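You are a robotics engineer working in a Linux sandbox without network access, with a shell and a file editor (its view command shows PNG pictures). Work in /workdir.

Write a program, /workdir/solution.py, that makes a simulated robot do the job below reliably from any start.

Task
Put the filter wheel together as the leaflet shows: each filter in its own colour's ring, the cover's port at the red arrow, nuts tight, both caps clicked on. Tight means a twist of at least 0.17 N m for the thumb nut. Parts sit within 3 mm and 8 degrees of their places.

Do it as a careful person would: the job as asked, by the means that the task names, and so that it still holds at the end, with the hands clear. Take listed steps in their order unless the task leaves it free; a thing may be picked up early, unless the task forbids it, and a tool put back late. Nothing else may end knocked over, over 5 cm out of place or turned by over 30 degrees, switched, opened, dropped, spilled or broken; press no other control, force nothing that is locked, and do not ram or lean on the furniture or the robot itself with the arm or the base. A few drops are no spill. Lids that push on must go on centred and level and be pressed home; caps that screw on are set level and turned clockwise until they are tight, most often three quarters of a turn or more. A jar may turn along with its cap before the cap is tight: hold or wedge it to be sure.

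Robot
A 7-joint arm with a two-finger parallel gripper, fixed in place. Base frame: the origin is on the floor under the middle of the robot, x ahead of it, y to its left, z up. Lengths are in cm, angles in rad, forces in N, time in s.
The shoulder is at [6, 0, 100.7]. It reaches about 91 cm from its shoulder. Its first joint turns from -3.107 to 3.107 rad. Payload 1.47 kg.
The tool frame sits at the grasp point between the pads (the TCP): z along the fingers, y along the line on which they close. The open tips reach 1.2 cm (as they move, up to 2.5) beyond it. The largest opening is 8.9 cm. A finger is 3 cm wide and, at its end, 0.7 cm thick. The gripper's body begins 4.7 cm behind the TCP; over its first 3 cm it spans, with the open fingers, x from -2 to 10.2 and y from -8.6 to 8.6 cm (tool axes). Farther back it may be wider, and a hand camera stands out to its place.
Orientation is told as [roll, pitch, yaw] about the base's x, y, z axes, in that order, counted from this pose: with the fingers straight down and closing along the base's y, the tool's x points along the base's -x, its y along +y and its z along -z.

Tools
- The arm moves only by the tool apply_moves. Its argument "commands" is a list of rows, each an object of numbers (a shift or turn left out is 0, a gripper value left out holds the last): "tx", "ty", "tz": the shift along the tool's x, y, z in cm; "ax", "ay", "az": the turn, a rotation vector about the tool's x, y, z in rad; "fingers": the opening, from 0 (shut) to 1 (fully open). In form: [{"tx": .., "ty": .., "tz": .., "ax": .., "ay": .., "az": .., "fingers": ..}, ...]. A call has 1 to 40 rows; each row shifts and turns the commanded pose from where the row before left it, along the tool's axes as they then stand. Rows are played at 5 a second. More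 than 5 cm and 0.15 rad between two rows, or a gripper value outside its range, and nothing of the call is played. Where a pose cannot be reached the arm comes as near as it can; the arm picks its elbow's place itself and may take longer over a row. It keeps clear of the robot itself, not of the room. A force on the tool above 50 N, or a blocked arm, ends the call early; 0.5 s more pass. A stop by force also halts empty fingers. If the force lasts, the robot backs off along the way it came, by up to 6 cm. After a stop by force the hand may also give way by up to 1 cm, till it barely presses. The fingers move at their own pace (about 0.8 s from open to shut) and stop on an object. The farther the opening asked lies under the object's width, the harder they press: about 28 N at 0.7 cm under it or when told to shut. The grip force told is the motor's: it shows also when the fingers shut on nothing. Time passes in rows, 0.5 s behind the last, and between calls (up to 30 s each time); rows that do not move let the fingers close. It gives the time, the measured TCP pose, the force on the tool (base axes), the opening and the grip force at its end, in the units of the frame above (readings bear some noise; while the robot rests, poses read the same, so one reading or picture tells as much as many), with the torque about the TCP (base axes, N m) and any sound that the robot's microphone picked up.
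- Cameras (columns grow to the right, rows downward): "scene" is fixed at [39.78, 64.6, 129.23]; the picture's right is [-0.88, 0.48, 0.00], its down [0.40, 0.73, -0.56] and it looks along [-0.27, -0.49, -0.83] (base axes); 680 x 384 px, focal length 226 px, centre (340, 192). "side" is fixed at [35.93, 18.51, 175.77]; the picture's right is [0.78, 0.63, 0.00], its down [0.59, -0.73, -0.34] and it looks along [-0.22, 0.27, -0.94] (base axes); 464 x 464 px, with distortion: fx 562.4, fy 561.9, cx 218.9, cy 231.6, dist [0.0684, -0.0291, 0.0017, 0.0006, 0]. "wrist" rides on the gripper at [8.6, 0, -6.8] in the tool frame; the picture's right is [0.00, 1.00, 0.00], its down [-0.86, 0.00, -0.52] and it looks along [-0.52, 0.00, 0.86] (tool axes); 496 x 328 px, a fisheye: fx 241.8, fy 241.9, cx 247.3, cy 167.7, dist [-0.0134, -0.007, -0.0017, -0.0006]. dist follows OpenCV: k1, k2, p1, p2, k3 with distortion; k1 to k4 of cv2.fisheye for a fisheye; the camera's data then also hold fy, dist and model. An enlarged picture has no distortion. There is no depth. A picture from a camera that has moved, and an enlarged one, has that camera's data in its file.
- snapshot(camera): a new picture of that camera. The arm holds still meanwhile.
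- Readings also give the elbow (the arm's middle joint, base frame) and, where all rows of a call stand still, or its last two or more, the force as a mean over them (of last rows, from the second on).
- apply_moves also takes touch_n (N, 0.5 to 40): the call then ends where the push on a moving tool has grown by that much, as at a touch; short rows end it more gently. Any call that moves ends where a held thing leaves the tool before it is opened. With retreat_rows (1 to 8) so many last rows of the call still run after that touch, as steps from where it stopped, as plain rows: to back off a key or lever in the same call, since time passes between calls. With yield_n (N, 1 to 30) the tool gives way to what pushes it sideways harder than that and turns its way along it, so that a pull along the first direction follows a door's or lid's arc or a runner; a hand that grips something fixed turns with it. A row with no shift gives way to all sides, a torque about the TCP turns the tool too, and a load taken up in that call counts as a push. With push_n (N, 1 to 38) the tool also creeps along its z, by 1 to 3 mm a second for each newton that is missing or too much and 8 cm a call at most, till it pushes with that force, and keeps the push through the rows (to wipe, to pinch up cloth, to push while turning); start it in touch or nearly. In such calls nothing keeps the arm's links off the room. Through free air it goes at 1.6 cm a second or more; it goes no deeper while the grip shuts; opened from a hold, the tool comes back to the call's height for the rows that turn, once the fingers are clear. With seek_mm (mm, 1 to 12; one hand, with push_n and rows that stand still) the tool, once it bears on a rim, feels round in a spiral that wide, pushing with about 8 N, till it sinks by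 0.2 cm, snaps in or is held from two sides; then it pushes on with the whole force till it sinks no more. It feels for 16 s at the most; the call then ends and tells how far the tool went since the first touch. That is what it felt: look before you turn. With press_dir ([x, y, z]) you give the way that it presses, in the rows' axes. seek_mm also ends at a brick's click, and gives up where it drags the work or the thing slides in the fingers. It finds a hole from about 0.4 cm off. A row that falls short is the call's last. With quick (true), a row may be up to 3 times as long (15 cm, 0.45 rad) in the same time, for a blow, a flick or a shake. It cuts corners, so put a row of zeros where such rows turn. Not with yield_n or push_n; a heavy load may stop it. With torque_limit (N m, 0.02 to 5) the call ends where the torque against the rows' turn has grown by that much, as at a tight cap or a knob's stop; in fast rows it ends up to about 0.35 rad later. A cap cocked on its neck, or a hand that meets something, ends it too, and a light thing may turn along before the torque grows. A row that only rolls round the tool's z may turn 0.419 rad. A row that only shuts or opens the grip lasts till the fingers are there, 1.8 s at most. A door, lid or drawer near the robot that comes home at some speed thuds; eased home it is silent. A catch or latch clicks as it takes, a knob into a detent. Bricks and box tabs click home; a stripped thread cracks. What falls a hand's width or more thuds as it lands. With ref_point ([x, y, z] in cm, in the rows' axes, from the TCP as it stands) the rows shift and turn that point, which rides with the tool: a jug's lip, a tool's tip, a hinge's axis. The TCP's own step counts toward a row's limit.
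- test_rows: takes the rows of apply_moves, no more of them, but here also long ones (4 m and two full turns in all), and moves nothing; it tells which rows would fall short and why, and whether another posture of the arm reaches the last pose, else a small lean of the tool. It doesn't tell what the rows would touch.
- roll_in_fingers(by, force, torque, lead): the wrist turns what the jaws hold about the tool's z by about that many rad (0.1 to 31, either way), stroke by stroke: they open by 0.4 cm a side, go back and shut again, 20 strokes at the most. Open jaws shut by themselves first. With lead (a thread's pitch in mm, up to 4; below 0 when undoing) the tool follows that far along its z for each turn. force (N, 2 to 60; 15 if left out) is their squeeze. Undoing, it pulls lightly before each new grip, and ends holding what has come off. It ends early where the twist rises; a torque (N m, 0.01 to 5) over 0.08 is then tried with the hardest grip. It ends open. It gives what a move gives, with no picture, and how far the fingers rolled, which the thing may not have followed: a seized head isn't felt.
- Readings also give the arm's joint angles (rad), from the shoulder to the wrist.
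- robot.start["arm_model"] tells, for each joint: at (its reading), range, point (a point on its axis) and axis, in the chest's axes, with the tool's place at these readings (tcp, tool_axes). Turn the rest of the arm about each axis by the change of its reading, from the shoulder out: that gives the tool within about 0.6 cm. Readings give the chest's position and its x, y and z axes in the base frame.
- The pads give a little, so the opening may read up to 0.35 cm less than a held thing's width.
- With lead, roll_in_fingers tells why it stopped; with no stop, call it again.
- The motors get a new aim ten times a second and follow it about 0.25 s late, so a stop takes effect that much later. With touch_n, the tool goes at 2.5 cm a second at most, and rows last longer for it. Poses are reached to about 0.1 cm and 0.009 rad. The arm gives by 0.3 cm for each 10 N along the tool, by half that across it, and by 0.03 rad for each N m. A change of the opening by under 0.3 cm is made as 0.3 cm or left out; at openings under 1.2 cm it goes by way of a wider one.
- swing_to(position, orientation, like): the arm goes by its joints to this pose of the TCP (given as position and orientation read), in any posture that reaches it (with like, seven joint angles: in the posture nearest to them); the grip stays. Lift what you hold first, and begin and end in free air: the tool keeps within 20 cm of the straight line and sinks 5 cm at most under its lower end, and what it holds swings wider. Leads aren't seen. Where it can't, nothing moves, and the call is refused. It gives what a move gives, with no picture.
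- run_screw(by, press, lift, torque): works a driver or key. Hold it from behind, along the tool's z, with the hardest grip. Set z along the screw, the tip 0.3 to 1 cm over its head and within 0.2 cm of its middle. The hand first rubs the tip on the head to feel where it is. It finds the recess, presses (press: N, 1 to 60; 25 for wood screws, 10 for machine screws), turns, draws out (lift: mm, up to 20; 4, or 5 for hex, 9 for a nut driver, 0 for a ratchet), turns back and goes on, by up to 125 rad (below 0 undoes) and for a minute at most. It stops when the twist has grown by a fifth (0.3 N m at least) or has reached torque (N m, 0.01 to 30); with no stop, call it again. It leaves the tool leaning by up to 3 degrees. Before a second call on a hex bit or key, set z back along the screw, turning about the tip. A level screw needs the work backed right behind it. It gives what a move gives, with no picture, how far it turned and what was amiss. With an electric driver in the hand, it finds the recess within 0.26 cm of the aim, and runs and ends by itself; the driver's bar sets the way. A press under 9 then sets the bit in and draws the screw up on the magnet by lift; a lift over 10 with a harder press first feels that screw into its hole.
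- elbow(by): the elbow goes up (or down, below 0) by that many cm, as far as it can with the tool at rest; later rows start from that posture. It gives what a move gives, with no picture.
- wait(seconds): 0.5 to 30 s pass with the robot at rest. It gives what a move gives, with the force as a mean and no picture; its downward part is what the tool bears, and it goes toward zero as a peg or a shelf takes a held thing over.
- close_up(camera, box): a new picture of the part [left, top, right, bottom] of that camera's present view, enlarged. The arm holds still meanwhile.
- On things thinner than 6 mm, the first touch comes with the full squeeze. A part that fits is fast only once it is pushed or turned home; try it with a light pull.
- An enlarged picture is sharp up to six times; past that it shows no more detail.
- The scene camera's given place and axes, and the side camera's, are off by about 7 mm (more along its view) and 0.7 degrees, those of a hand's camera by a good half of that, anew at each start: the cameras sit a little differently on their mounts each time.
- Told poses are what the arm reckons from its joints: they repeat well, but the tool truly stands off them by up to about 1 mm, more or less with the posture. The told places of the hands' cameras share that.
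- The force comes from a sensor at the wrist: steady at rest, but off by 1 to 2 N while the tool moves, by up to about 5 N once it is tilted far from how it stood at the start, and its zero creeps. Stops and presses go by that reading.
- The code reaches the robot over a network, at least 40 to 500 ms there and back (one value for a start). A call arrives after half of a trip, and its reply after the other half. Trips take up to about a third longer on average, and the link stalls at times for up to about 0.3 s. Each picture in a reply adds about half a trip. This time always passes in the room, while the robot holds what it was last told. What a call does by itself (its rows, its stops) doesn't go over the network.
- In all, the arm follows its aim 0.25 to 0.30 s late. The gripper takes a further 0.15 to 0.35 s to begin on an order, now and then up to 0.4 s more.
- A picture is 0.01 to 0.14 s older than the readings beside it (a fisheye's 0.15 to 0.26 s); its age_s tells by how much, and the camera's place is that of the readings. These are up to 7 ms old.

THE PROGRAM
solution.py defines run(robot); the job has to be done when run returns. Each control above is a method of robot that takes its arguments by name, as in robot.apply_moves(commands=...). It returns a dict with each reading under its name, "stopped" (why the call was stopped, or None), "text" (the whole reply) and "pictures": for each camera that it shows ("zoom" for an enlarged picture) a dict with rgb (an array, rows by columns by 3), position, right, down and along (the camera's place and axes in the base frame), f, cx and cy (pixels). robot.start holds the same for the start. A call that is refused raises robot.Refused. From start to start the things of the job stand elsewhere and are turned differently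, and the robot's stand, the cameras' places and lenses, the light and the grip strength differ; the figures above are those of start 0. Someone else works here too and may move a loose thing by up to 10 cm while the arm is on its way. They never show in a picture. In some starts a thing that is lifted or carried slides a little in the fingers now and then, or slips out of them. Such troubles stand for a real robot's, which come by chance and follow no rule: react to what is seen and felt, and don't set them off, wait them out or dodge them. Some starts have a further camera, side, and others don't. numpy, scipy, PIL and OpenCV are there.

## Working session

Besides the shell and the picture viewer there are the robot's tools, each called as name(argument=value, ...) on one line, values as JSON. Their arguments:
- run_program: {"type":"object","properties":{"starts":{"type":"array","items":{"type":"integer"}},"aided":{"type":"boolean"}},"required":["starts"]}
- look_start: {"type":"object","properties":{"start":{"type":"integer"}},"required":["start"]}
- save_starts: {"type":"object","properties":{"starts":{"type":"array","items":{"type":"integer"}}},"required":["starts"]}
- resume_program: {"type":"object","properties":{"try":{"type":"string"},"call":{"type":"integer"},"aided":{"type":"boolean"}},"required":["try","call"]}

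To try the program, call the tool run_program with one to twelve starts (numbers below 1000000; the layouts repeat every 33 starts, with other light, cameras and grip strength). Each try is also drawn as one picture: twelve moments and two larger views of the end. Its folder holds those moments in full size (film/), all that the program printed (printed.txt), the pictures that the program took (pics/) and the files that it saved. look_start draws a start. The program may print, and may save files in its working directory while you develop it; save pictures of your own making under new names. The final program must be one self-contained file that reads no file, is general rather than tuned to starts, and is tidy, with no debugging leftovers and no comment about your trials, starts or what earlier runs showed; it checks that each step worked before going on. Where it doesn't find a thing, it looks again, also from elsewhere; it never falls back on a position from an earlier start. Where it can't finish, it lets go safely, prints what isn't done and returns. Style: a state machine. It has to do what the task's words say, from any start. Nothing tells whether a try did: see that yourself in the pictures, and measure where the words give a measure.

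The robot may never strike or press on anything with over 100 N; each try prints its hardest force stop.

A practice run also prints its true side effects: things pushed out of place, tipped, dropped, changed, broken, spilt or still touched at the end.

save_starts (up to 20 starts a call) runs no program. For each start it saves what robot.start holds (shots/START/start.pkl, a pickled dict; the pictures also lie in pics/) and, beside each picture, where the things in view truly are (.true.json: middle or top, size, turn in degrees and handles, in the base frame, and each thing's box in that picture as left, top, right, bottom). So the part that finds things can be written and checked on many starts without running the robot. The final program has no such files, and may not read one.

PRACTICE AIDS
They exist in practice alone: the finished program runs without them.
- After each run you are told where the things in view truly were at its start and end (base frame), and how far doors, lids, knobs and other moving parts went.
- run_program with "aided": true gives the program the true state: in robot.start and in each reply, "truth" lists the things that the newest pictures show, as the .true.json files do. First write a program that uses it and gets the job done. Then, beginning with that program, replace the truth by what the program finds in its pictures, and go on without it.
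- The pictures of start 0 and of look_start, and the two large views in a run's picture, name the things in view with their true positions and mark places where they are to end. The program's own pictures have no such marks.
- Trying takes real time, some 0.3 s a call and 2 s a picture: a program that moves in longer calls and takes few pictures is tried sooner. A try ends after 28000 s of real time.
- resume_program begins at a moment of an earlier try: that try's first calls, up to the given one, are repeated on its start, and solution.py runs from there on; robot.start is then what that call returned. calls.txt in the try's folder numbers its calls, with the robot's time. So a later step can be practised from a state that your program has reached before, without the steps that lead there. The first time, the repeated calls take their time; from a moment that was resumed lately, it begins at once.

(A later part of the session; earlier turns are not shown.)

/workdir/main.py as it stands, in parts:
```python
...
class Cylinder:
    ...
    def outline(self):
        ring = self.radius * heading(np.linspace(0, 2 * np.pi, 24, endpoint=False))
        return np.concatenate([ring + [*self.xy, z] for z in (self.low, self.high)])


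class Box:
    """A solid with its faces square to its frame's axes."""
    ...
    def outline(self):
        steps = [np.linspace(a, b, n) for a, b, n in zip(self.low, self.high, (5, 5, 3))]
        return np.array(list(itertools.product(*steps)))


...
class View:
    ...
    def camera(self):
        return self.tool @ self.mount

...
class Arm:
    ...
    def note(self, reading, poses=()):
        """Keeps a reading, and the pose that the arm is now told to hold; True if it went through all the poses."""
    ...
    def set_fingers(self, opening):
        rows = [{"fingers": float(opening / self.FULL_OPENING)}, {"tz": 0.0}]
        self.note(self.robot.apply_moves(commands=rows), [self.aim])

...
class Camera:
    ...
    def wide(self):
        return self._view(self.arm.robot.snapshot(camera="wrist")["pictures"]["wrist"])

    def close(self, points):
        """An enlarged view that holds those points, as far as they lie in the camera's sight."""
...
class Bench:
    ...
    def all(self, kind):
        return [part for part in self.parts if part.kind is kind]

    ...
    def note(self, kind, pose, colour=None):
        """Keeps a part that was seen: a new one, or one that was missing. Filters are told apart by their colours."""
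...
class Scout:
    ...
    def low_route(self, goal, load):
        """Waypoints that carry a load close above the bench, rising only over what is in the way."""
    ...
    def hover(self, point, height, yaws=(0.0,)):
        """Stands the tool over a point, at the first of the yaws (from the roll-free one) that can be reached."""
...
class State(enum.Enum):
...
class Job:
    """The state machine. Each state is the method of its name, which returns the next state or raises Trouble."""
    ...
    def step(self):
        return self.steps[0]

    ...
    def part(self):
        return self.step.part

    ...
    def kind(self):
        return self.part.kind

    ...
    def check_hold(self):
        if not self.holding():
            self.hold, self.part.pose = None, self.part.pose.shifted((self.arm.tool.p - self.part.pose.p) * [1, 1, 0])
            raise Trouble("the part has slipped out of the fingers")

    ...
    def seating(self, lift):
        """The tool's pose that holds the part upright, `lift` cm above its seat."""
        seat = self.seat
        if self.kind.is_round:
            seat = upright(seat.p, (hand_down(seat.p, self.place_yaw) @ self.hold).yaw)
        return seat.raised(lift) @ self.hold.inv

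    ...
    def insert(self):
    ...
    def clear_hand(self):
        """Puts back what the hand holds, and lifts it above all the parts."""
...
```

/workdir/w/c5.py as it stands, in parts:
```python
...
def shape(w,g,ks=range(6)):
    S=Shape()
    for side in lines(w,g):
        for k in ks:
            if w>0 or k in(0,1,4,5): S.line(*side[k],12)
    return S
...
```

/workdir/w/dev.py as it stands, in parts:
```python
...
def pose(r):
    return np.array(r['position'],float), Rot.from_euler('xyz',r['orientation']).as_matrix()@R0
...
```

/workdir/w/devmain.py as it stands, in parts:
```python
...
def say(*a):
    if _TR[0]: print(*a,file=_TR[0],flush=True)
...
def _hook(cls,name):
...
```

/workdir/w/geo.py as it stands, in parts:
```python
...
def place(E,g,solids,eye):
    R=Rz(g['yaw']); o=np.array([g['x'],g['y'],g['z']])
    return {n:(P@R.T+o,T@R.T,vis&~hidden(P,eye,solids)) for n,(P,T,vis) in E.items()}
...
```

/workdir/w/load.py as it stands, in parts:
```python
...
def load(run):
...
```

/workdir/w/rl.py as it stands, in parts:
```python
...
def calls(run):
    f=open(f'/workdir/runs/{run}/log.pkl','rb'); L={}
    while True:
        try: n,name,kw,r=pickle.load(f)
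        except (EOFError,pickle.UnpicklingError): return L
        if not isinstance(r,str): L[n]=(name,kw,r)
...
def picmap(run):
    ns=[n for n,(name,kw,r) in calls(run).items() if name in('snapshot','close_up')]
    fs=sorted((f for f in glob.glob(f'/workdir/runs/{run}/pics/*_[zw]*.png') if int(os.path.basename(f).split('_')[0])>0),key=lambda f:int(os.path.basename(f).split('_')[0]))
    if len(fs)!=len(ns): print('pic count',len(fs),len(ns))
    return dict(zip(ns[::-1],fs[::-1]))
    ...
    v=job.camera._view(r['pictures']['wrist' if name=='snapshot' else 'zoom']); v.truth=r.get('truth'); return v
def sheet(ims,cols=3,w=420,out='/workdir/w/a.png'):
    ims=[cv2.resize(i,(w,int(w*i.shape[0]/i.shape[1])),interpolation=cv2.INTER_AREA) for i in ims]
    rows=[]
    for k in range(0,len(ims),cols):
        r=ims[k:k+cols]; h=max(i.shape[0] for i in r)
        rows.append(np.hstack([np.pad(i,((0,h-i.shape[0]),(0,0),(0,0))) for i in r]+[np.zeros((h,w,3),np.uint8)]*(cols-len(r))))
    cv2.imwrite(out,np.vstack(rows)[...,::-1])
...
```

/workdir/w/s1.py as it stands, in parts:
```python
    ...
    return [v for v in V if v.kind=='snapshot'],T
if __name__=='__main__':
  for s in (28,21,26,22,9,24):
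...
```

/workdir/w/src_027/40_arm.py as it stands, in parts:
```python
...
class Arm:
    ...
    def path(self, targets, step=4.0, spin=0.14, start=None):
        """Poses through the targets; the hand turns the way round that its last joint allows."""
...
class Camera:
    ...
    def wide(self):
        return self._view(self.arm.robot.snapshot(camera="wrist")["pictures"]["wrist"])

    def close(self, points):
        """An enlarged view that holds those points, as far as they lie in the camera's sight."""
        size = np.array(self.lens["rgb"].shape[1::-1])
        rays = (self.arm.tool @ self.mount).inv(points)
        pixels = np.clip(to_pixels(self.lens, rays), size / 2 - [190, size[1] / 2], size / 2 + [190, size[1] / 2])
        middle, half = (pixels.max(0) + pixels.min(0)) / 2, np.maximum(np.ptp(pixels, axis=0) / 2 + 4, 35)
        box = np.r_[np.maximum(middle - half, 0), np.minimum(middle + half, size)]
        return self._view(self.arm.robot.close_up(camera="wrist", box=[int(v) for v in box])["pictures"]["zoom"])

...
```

View /workdir/runs/027_start178/film.png

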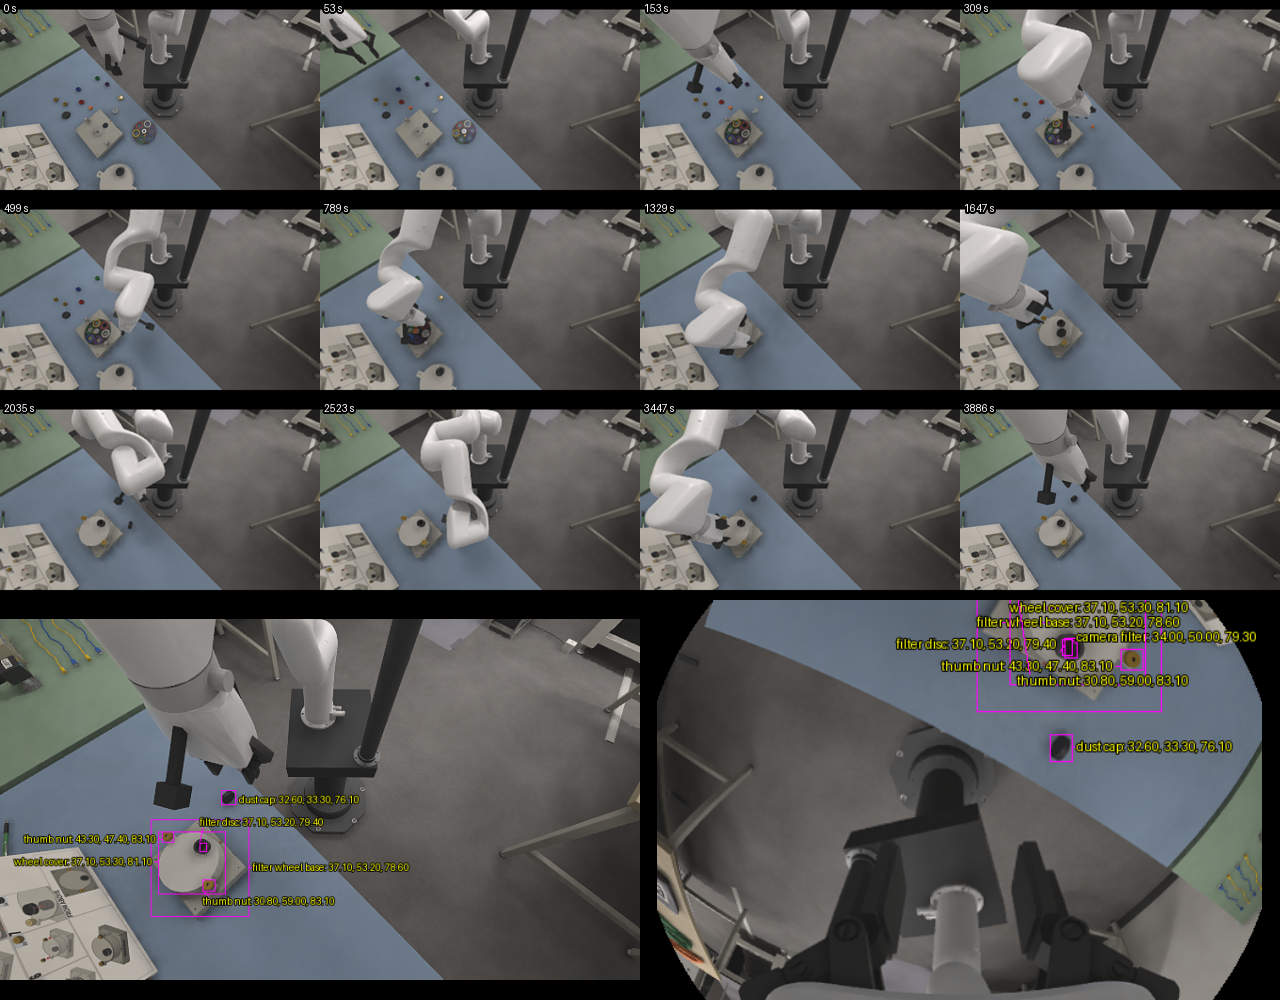

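```bash
cd /workdir; sed -n '492,700p' runs/027_start178/calls.txt | awk '{printf "%s:%s:%s  ", $1,$2,substr($4,1,5)} END {print ""}'; cat > w/cl.py <<'E'
"""pictures of a clean run by call number"""
import glob,os,sys,cv2,numpy as np,json
def picmap(run):
    L=[l.split() for l in open(f'/workdir/runs/{run}/calls.txt')]
    L=[l for l in L if l and l[0].isdigit()]
    ns=[int(l[0]) for l in L if l[3] in('snapshot','close_up')]
    fs=sorted((f for f in glob.glob(f'/workdir/runs/{run}/pics/*_[zw]*.png') if int(os.path.basename(f).split('_')[0])>0),key=lambda f:int(os.path.basename(f).split('_')[0]))
    return dict(zip(ns,fs))
def sheet(ims,cols=3,w=420,out='/workdir/w/a.png'):
    ims=[cv2.resize(i,(w,int(w*i.shape[0]/i.shape[1])),interpolation=cv2.INTER_AREA) for i in ims]
    rows=[]
    for k in range(0,len(ims),cols):
        r=ims[k:k+cols]; h=max(i.shape[0] for i in r)
        rows.append(np.hstack([np.pad(i,((0,h-i.shape[0]),(0,0),(0,0))) for i in r]+[np.zeros((h,w,3),np.uint8)]*(cols-len(r))))
    cv2.imwrite(out,np.vstack(rows))
if __name__=='__main__':
    run,a,b,cols=sys.argv[1],int(sys.argv[2]),int(sys.argv[3]),int(sys.argv[4])
    ims=[]
    for n,f in picmap(run).items():
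        if a<=n<=b:
            im=cv2.imread(f); cv2.putText(im,str(n),(5,int(im.shape[1]/10)),0,im.shape[1]/300,(0,255,255),max(1,im.shape[1]//200)); ims.append(im)
    sheet(ims,cols,1400//cols)
E
python3 w/cl.py 027_start178 495 580 7
```

```text
492:1430.7:apply  493:1430.9:close  494:1431.7:test_  495:1435.0:apply  496:1435.1:close  497:1441.6:apply  498:1441.7:close  499:1444.7:apply  500:1446.1:apply  501:1447.6:apply  502:1453.3:apply  503:1455.0:apply  504:1456.4:apply  505:1456.6:test_  506:1459.8:apply  507:1459.9:snaps  508:1460.6:close  509:1470.7:close  510:1481.1:test_  511:1484.6:apply  512:1486.1:apply  513:1486.3:close  514:1486.6:test_  515:1490.7:apply  516:1490.8:close  517:1510.0:close  518:1517.1:close  519:1524.3:close  520:1531.5:close  521:1538.8:test_  522:1543.3:apply  523:1543.5:snaps  524:1544.3:close  525:1554.6:close  526:1564.7:close  527:1574.9:test_  528:1577.8:apply  529:1577.9:close  530:1578.2:test_  531:1582.3:apply  532:1582.5:close  533:1603.2:close  534:1614.5:test_  535:1618.8:apply  536:1618.9:close  537:1619.2:test_  538:1623.4:apply  539:1623.5:close  540:1643.8:test_  541:1647.3:apply  542:1647.5:snaps  543:1648.3:close  544:1658.6:close  545:1668.9:close  546:1679.6:test_  547:1684.9:apply  548:1685.0:close  549:1685.3:test_  550:1689.4:apply  551:1689.6:close  552:1705.9:test_  553:1709.6:apply  554:1709.7:close  555:1713.4:apply  556:1713.6:close  557:1721.0:apply  558:1722.4:apply  559:1723.9:apply  560:1725.5:test_  561:1731.6:apply  562:1734.4:apply  563:1735.7:apply  564:1738.4:apply  565:1738.6:test_  566:1744.5:apply  567:1744.6:snaps  568:1745.4:close  569:1752.4:test_  570:1755.3:apply  571:1755.4:close  572:1755.7:test_  573:1759.8:apply  574:1759.9:close  575:1773.6:test_  576:1780.3:apply  577:1781.8:apply  578:1781.9:close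  579:1788.8:apply  580:1789.0:close  581:1798.4:apply  582:1800.1:apply  583:1801.6:apply  584:1803.8:test_  585:1812.8:apply  586:1813.9:apply  587:1816.6:apply  588:1818.1:apply  589:1820.8:apply  590:1821.0:test_  591:1826.9:apply  592:1827.0:snaps  593:1827.6:close  594:1834.6:test_  595:1837.5:apply  596:1837.7:close  597:1837.9:test_  598:1842.0:apply  599:1842.2:close  600:1856.1:test_  601:1863.5:apply  602:1863.6:close  603:1869.9:apply  604:1870.0:close  605:1878.5:apply  606:1880.2:apply  607:1881.7:apply  608:1884.4:test_  609:1893.4:apply  610:1894.9:apply  611:1896.8:apply  612:1897.3:test_  613:1897.4:test_  614:1899.5:apply  615:1908.2:apply  616:1910.7:apply  617:1912.4:apply  618:1915.0:apply  619:1915.2:test_  620:1920.8:apply  621:1920.9:snaps  622:1921.6:close  623:1929.3:close  624:1938.6:test_  625:1947.3:apply  626:1948.4:apply  627:1949.9:apply  628:1950.0:close  629:1950.3:test_  630:1958.4:apply  631:1958.6:close  632:1975.0:close  633:1981.8:test_  634:1989.5:apply  635:1989.7:close  636:1989.9:test_  637:1998.1:apply  638:1998.2:close  639:2012.7:close  640:2019.1:close  641:2025.9:close  642:2035.0:test_  643:2042.9:apply  644:2043.1:close  645:2043.4:test_  646:2051.5:apply  647:2051.7:close  648:2068.1:test_  649:2075.6:apply  650:2075.8:snaps  651:2076.4:close  652:2084.4:test_  653:2086.9:apply  654:2087.1:close  655:2087.4:test_  656:2095.5:apply  657:2095.7:close  658:2110.7:close  659:2120.5:close  660:2129.4:test_  661:2136.9:apply  662:2138.4:apply  663:2138.6:close  664:2138.8:test_  665:2146.9:apply  666:2147.1:close  667:2165.0:close  668:2174.9:test_  669:2183.0:apply  670:2183.2:close  671:2183.5:test_  672:2191.6:apply  673:2191.7:close  674:2211.3:close  675:2222.4:close  676:2233.4:test_  677:2241.1:apply  678:2241.3:close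  679:2241.6:test_  680:2249.7:apply  681:2249.9:close  682:2270.2:close  683:2277.7:test_  684:2281.2:apply  685:2282.7:apply  686:2282.9:snaps  687:2283.7:close  688:2295.2:test_  689:2302.1:apply  690:2302.2:close  691:2302.6:test_  692:2310.7:apply  693:2312.2:apply  694:2312.3:close  695:2332.9:close  696:2343.6:close  697:2354.4:close  698:2364.4:test_  699:2372.7:apply  700:2372.9:close  
```

View /workdir/w/a.png

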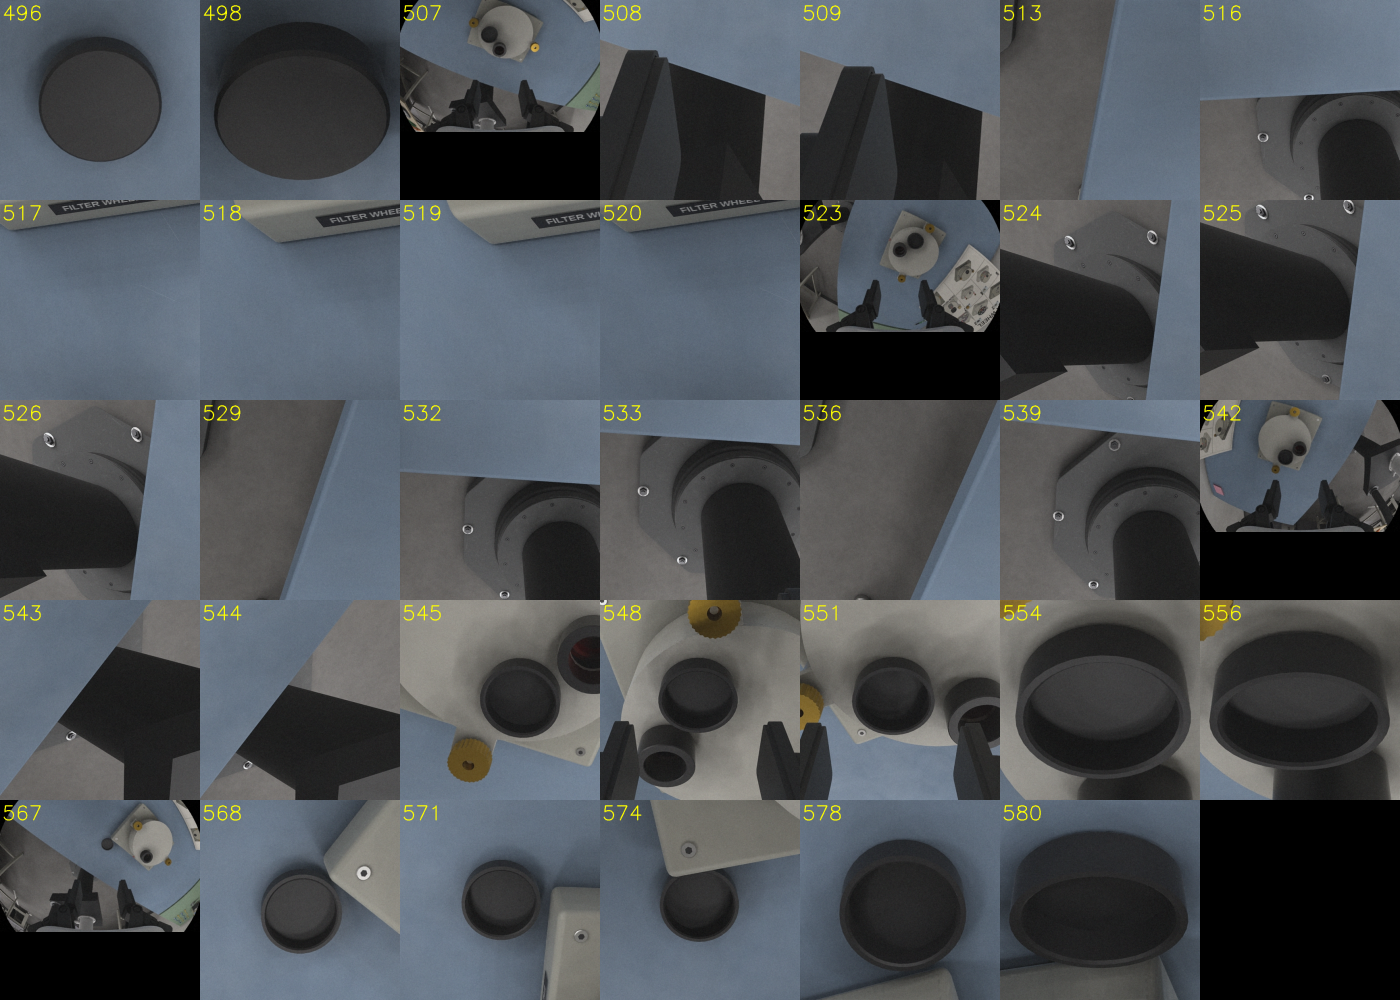

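```bash
cd /workdir; python3 w/cl.py 027_start178 581 700 8
```

```text
(no output)
```

View /workdir/w/a.png

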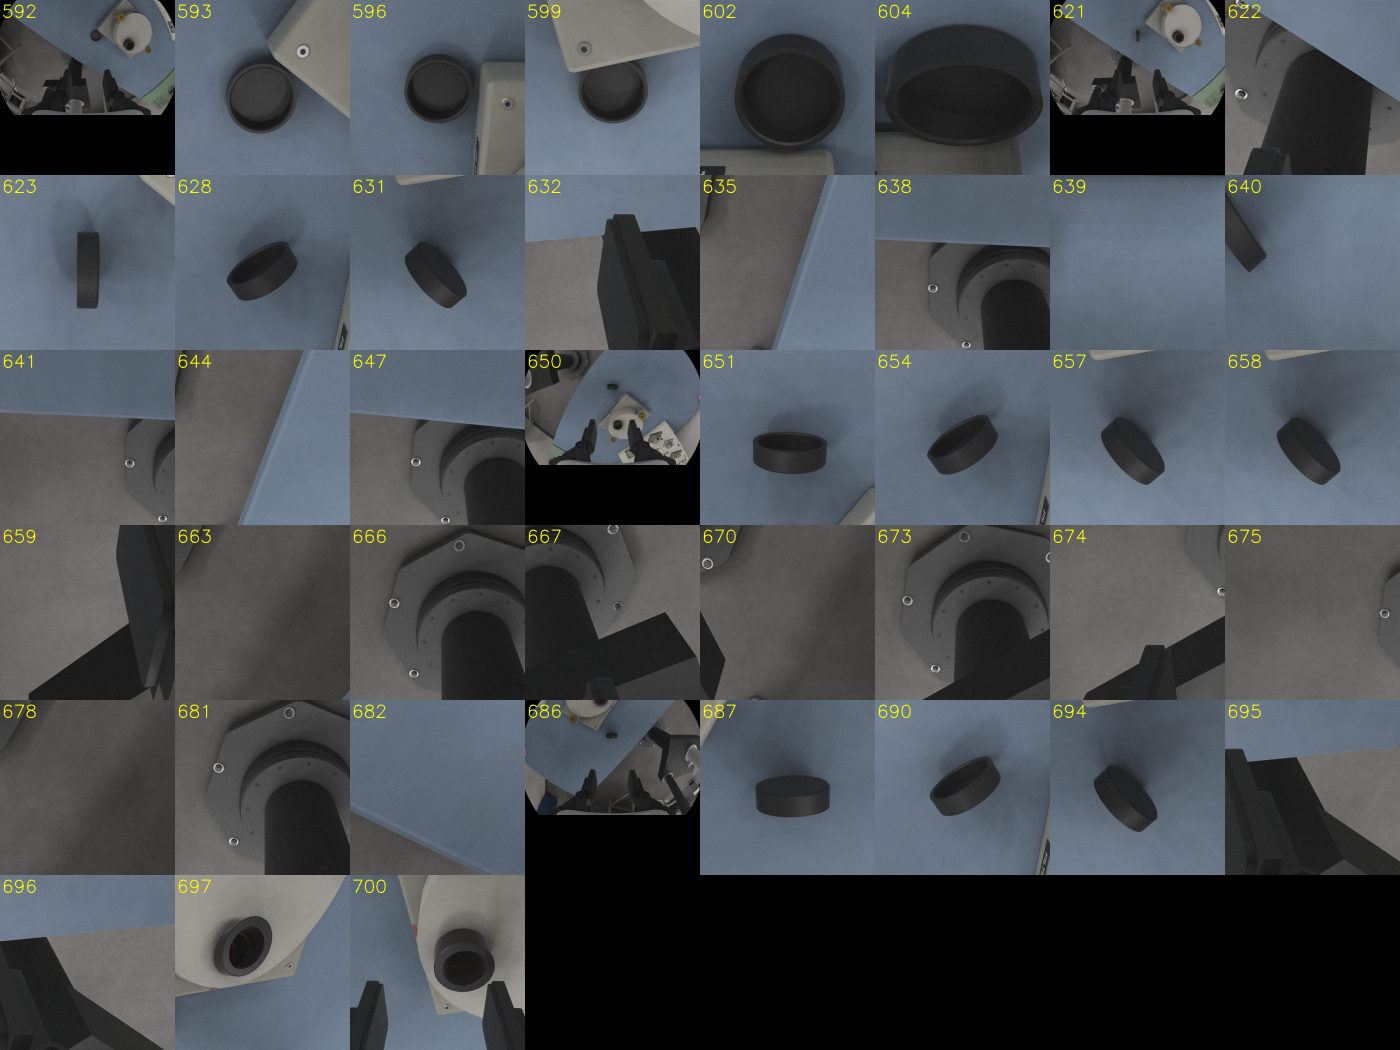

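```bash
cd /workdir; cat w/slips.py; python3 w/slips.py 2>&1 | tail -70 | cut -c1-220; nproc; free -g | head -2
```

```text
import sys,re,glob,numpy as np
for f in sorted(glob.glob('/workdir/runs/02*/trace.txt')):
    p0=None; st=''
    for l in open(f):
        m=re.match(r'== (\w+) @\d+ \[(.*?)\]',l)
        if m: st=m.group(1)+' '+m.group(2)
        m=re.search(r'#(\d+) .* t=([\d.]+) p=\[([^\]]*)\].* w=([\d.]+)/([\d.]+)',l)
        if not m: continue
        p=np.array(eval(m.group(3))); t=float(m.group(2))
        if st.startswith('GRASP') and 'apply_moves[2] ' in l and float(m.group(5))>5: p0,t0=p,t
        if 'left the tool' in l and p0 is not None:
            print(f.split('/')[3],m.group(1),st,'dxy %.1f dz %.1f dt %.1f'%(np.linalg.norm((p-p0)[:2]),(p-p0)[2],t-t0))
021_start31 228 CARRY filter 6 dxy 17.2 dz 4.8 dt 6.3
021_start36 174 CARRY disc onto the shaft dxy 6.4 dz 2.0 dt 3.9
021_start40 254 RECOVER thumb nut 1 dxy 24.0 dz 13.0 dt 39.7
021_start46 195 CARRY filter 6 dxy 20.2 dz 3.2 dt 5.5
021_start62 82 CARRY shaft cap dxy 1.7 dz 9.8 dt 4.1
021_start62 150 CARRY filter 2 dxy 7.9 dz 4.7 dt 4.6
021_start62 259 CARRY cover dxy 6.8 dz 2.0 dt 4.6
021_start62 383 BRING_NEARER dust cap dxy 8.6 dz 1.9 dt 4.3
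021_start8 252 CARRY cover dxy 8.8 dz 1.8 dt 5.2
022_start77 81 CARRY disc onto the shaft dxy 9.0 dz 7.0 dt 6.0
022_start81 217 CARRY cover dxy 5.5 dz 4.8 dt 4.1
022_start90 351 RECOVER thumb nut 2 dxy 31.9 dz 9.4 dt 263.8
025_start122 337 CARRY thumb nut 2 dxy 8.1 dz 4.3 dt 3.8
025_start126 221 CARRY cover dxy 6.8 dz 4.2 dt 4.5
025_start88 168 CARRY filter 2 dxy 4.3 dz 3.3 dt 3.3
026_start134 226 CARRY filter 6 dxy 29.7 dz 5.8 dt 7.1
026_start134 293 CARRY thumb nut 1 dxy 8.3 dz 2.9 dt 4.4
026_start137 242 CARRY thumb nut 1 dxy 8.1 dz 5.1 dt 4.4
026_start138 197 CARRY filter 6 dxy 8.3 dz 2.0 dt 3.8
026_start139 269 CARRY thumb nut 2 dxy 12.9 dz 10.3 dt 5.0
026_start144 288 CARRY thumb nut 2 dxy 7.4 dz 4.0 dt 3.7
2
               total        used        free      shared  buff/cache   available
Mem:               3           0           3           0           0           3
```

```bash
cd /workdir; cat runs/027_start178/pics/000_wrist.json | head -c 600; echo; cat runs/027_start178/pics/$(ls runs/027_start178/pics | grep zoom.json | head -1) | head -c 700; echo; cat w/ed.py; cat w/tr.py; cat w/tb.py; cat w/tt.py; cat shots/13/pics/*wrist.true.json | head -c 1200
```

```text
{"position": [11.23, 33.57, 116.31], "right": [-0.0003, 1.0, 0.0015], "down": [0.8555, -0.0006, 0.5177], "along": [0.5177, 0.0014, -0.8555], "f": 241.8, "cx": 247.3, "cy": 167.7, "fy": 241.9, "dist": [-0.0134, -0.007, -0.0017, -0.0006], "model": "fisheye", "age_s": 0.168}
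{"position": [26.86, 50.4, 113.54], "right": [0.9236, -0.3834, 0.0009], "down": [-0.3289, -0.7913, 0.5154], "along": [-0.1969, -0.4763, -0.857], "f": 613.8, "cx": 247.1, "cy": 48.7, "age_s": 0.176}
def sub(f,a,b,n=1):
    f=[x for x in __import__('glob').glob(f'/workdir/src/{f}*')][0]
    s=open(f).read(); assert s.count(a)==n,(f,a,s.count(a)); open(f,'w').write(s.replace(a,b))
def method(f,name,new):
    """replace a def (method or function) up to the next def/comment/class at the same or lower indent"""
    import re
    f=[x for x in __import__('glob').glob(f'/workdir/src/{f}*')][0]
    L=open(f).read().split('\n'); idx=[i for i,l in enumerate(L) if re.match(rf'\s*def {name}\(',l)]; assert len(idx)==1,(name,idx)
    i=idx[0]; ind=len(L[i])-len(L[i].lstrip()); j=i+1
    while j<len(L) and (not L[j].strip() or len(L[j])-len(L[j].lstrip())>ind): j+=1
    while not L[j-1].strip(): j-=1
    L[i:j]=new.strip('\n').split('\n') if new.strip() else []
    if not new.strip(): del L[i]
    open(f,'w').write('\n'.join(L))
import sys,re
# usage: tr.py run from to [maxlen] [-j]
run,a,b=sys.argv[1],int(sys.argv[2]),int(sys.argv[3]); n=0
for l in open(f'/workdir/runs/{run}/trace.txt'):
    m=re.match(r'  #(\d+)',l)
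    if m: n=int(m.group(1))
    if a<=n<=b:
        l=l.rstrip()
        if '-j' not in sys.argv: l=re.sub(r' j=\[[^\]]*\]','',l)
        if 'genexpr' in l or '  fit_any_way_up' in l or 'test_rows {}  (' in l or ('close_up' in l and '-p' not in sys.argv) or 'calibrate_on_part' in l or ('identify' in l and float(re.search(r's=([\d.]+)',l).group(1))<0.68): continue
        l=re.sub(r'stopped in row (\d+): the force on the tool changed.*',r'TOUCH@\1',l); l=re.sub(r' real .*?\)','',l)
        l=re.sub(r' \(\d+s\)$','',l).replace('apply_moves','mv').replace("'",'').replace(', ',',').replace('  ',' ')
        l=re.sub(r'o=\[-?0.00?\d?,-?0.00?\d?,','o=[',l); l=re.sub(r'\{box:.*?\}','',l)
        print(l[:230])
import sys,re,subprocess
# troubles of a run, with call numbers
for run in sys.argv[1:]:
    n=0; st=''; out=[]
    for l in open(f'/workdir/runs/{run}/trace.txt'):
        m=re.match(r'  #(\d+)',l)
        if m: n=int(m.group(1))
        m=re.match(r'== (\w+) @\d+ \[(.*?)\]',l)
        if m:
            if m.group(1) in('TAMP','TURN_OVER') or (m.group(1)=='ALIGN' and st.split()[0]!='CARRY'): out.append(f'  @{n} {m.group(1)} after {st}')
            st=m.group(1)+' '+m.group(2)
        if l.startswith('!!'): out.append(f'  @{n} {st}: {l[11:80].strip()}')
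        if l.startswith('END'): end=l.strip()
    print(run,end); print('\n'.join(out[:14]))
exec(open('/workdir/w/rl.py').read())
# usage: tt.py run from to name... : truth of the things, when it changes
run,a,b=sys.argv[1],int(sys.argv[2]),int(sys.argv[3]); L=calls(run); last=None
for n in range(a,b+1):
    t=L[n][2].get('truth') if n in L else None
    if t:
        s=[(x['name'].split()[-1],x.get('centre'),x.get('yaw'),x.get('tilt')) for x in t if any(k in x['name'] for k in sys.argv[4:])]
        if s!=last: print(n,str(s).replace("'",'').replace(', ',','))
        last=s
{"time_s": 0.0, "things": [{"name": "filter wheel base", "centre": [37.1, 53.2, 78.6], "size": [20.0, 16.0, 9.3], "yaw": -43.0, "tilt": 0, "foot_top_z": [74.0, 83.3], "box": [214, 156, 348, 268]}, {"name": "filter disc", "centre": [13.5, 52.3, 75.0], "size": [13.2, 13.2, 2.0], "yaw": 41.0, "tilt": 0, "foot_top_z": [74.0, 76.0], "box": [239, 45, 330, 132]}, {"name": "camera filter", "centre": [52.4, 35.2, 74.7], "size": [2.8, 2.8, 1.4], "yaw": -66.0, "tilt": 0, "foot_top_z": [74.0, 75.4], "box": [191, 253, 205, 265]}, {"name": "camera filter", "centre": [29.1, 32.1, 74.7], "size": [2.8, 2.8, 1.4], "yaw": 103.0, "tilt": 0, "foot_top_z": [74.0, 75.4], "box": [157, 170, 174, 187]}, {"name": "camera filter", "centre": [46.3, 18.2, 74.7], "size": [2.8, 2.8, 1.4], "yaw": -132.0, "tilt": 0, "foot_top_z": [74.0, 75.4], "box": [121, 231, 133, 243]}, {"name": "camera filter", "centre": [56.6, 26.5, 74.7], "size": [2.8, 2.8, 1.4], "yaw": 76.0, "tilt": 0, "foot_top_z": [74.0, 75.4], "box": [164, 261, 174, 271]}, {"name": "camera filter", "centre": [39.1, 22.6, 74.7], "size": [2.8, 2.8, 1.4], "yaw": 40.0, "tilt": 0, "foot_top_z": [74.0, 75.4], "box": [127, 209, 142, 224]}, {"name": "camera filte
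```

```bash
cd /workdir; cat > w/prov.py <<'E'

# ---- provoked drops (dev only)
import json, glob
def layout_of(robot):
    T=robot.start.get('truth') or []
    for n in range(33):
        ts=[t for f in glob.glob(f'/workdir/shots/{n}/pics/*.true.json') for t in json.load(open(f))['things']]
        if T and all(any(t['name']==u['name'] and np.allclose(t['centre'],u['centre'],atol=.35) for u in ts) for t in T[:4]): return n
def drop(job,frac):
    arm=job.arm
    route=job.scout.low_route(job.seating(job.step.mouth+2.5),job.hold(job.kind.outline))
    poses=arm.path(route,2.1); poses+=[poses[-1]]*3
    d=np.array([np.linalg.norm((p.p-poses[0].p)[:2]) for p in poses]); k=int(np.argmax(d>=frac*d.max()-1e-6))
    poses=poses[:k+3]
    while len(poses)>40:
        arm.note(job.robot.apply_moves(commands=arm.rows(poses[:21])),poses[:21]); poses=poses[20:]; k-=20
    rows=arm.rows(poses); rows[max(k-2,0)]['fingers']=float((job.kind.width+.6)/8.9)
    say(f'** DROP {job.step.name} frac {frac:.2f} row {k}/{len(rows)}')
    arm.note(job.robot.apply_moves(commands=rows),poses); arm.set_fingers(0.0)
    job.check_hold()
_carry=Job.carry; _finish=Job.finish_step; _lay=Job.lay_down_steps
def _plan(job):
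    if not hasattr(job,'dev'):
        job.dev=dict(PLAN.get(layout_of(job.robot),PLAN.get('all',{}))); job.dev['drops']={k:list(v) for k,v in job.dev.get('drops',{}).items()}; say('** PLAN',layout_of(job.robot),job.dev)
    return job.dev
def lay_down_steps(job,pin):
    keep=_plan(job).get('steps'); steps=_lay(job,pin)
    return [s for s in steps if keep is None or any(s.name.startswith(k) for k in keep)]
def carry(job):
    P=_plan(job); left=P['drops'].get(job.step.name)
    if not left: return Job._carry0(job)
    try: drop(job,left.pop(0))
    except Trouble:
        job.setbacks=0
        if P.get('shoot'):
            job.clear_hand(); place=job.part.pose.p
            for yaw in (0,1.6,-1.6):
                job.scout.hover(np.r_[place[:2],job.bench.height],26.0,(yaw,0.0)); job.camera.wide(); job.camera.close(place+Box((-11,-11,0),(11,11,5)).outline())
            t=[t for t in job.robot.truth if job.kind.name in t['name']]; say('** LANDED',t)
            if not t or t[0]['tilt']>2 or t[0]['foot_top_z'][0]>74.3 or not left: return State.DONE
        raise
    return Job._carry0(job)
Job._carry0=next(c.cell_contents for c in _carry.__closure__ if callable(c.cell_contents))
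Job.carry=carry; _hook(Job,'carry'); Job.lay_down_steps=lay_down_steps
E
cat > w/devp.sh <<'E'
#!/bin/sh
# usage: w/devp.sh planfile ["resume"]
cd /workdir; cat src/*.py > main.py; { cat main.py w/tail.py w/prov.py $1; echo "RESUME=${2:-None}"; } > solution.py; cp solution.py w/devmain.py; python3 -c "import solution"
E
cat > w/plan028.py <<'E'
D='disc onto the shaft'
PLAN={175%33:dict(steps=['disc']),186%33:dict(steps=['disc']),178%33:dict(steps=['disc','shaft'])}
for n,f in zip((0,1,2,3,4),((.3,.5,.7),(.45,.65,.85),(.6,.8,1),(.8,.9,1),(1,.4,.5))): PLAN[n]=dict(steps=['disc'],drops={D:f},shoot=1)
for n,f in zip((5,6,7,8),((.35,.55,.7),(.5,.7,.9),(.7,.85,1),(.92,.6,1))): PLAN[n]=dict(steps=['disc','cover'],drops={'cover':f},shoot=1)
E
sh w/devp.sh w/plan028.py; python3 - <<'E'
import sys; sys.path.insert(0,'/workdir')
import solution as s, pickle, json, glob
print(175%33,186%33,178%33)
class R: pass
for n in (0,5,13,21):
    r=R(); r.start={'truth':json.load(open(glob.glob(f'/workdir/shots/{n}/pics/*wrist.true.json')[0]))['things']}; print(n,s.layout_of(r))
print(s.Job._carry0)
E
```

```text
10 21 13
0 0
5 5
13 13
21 21
<function Job.carry at 0x7f42611379c0>
```

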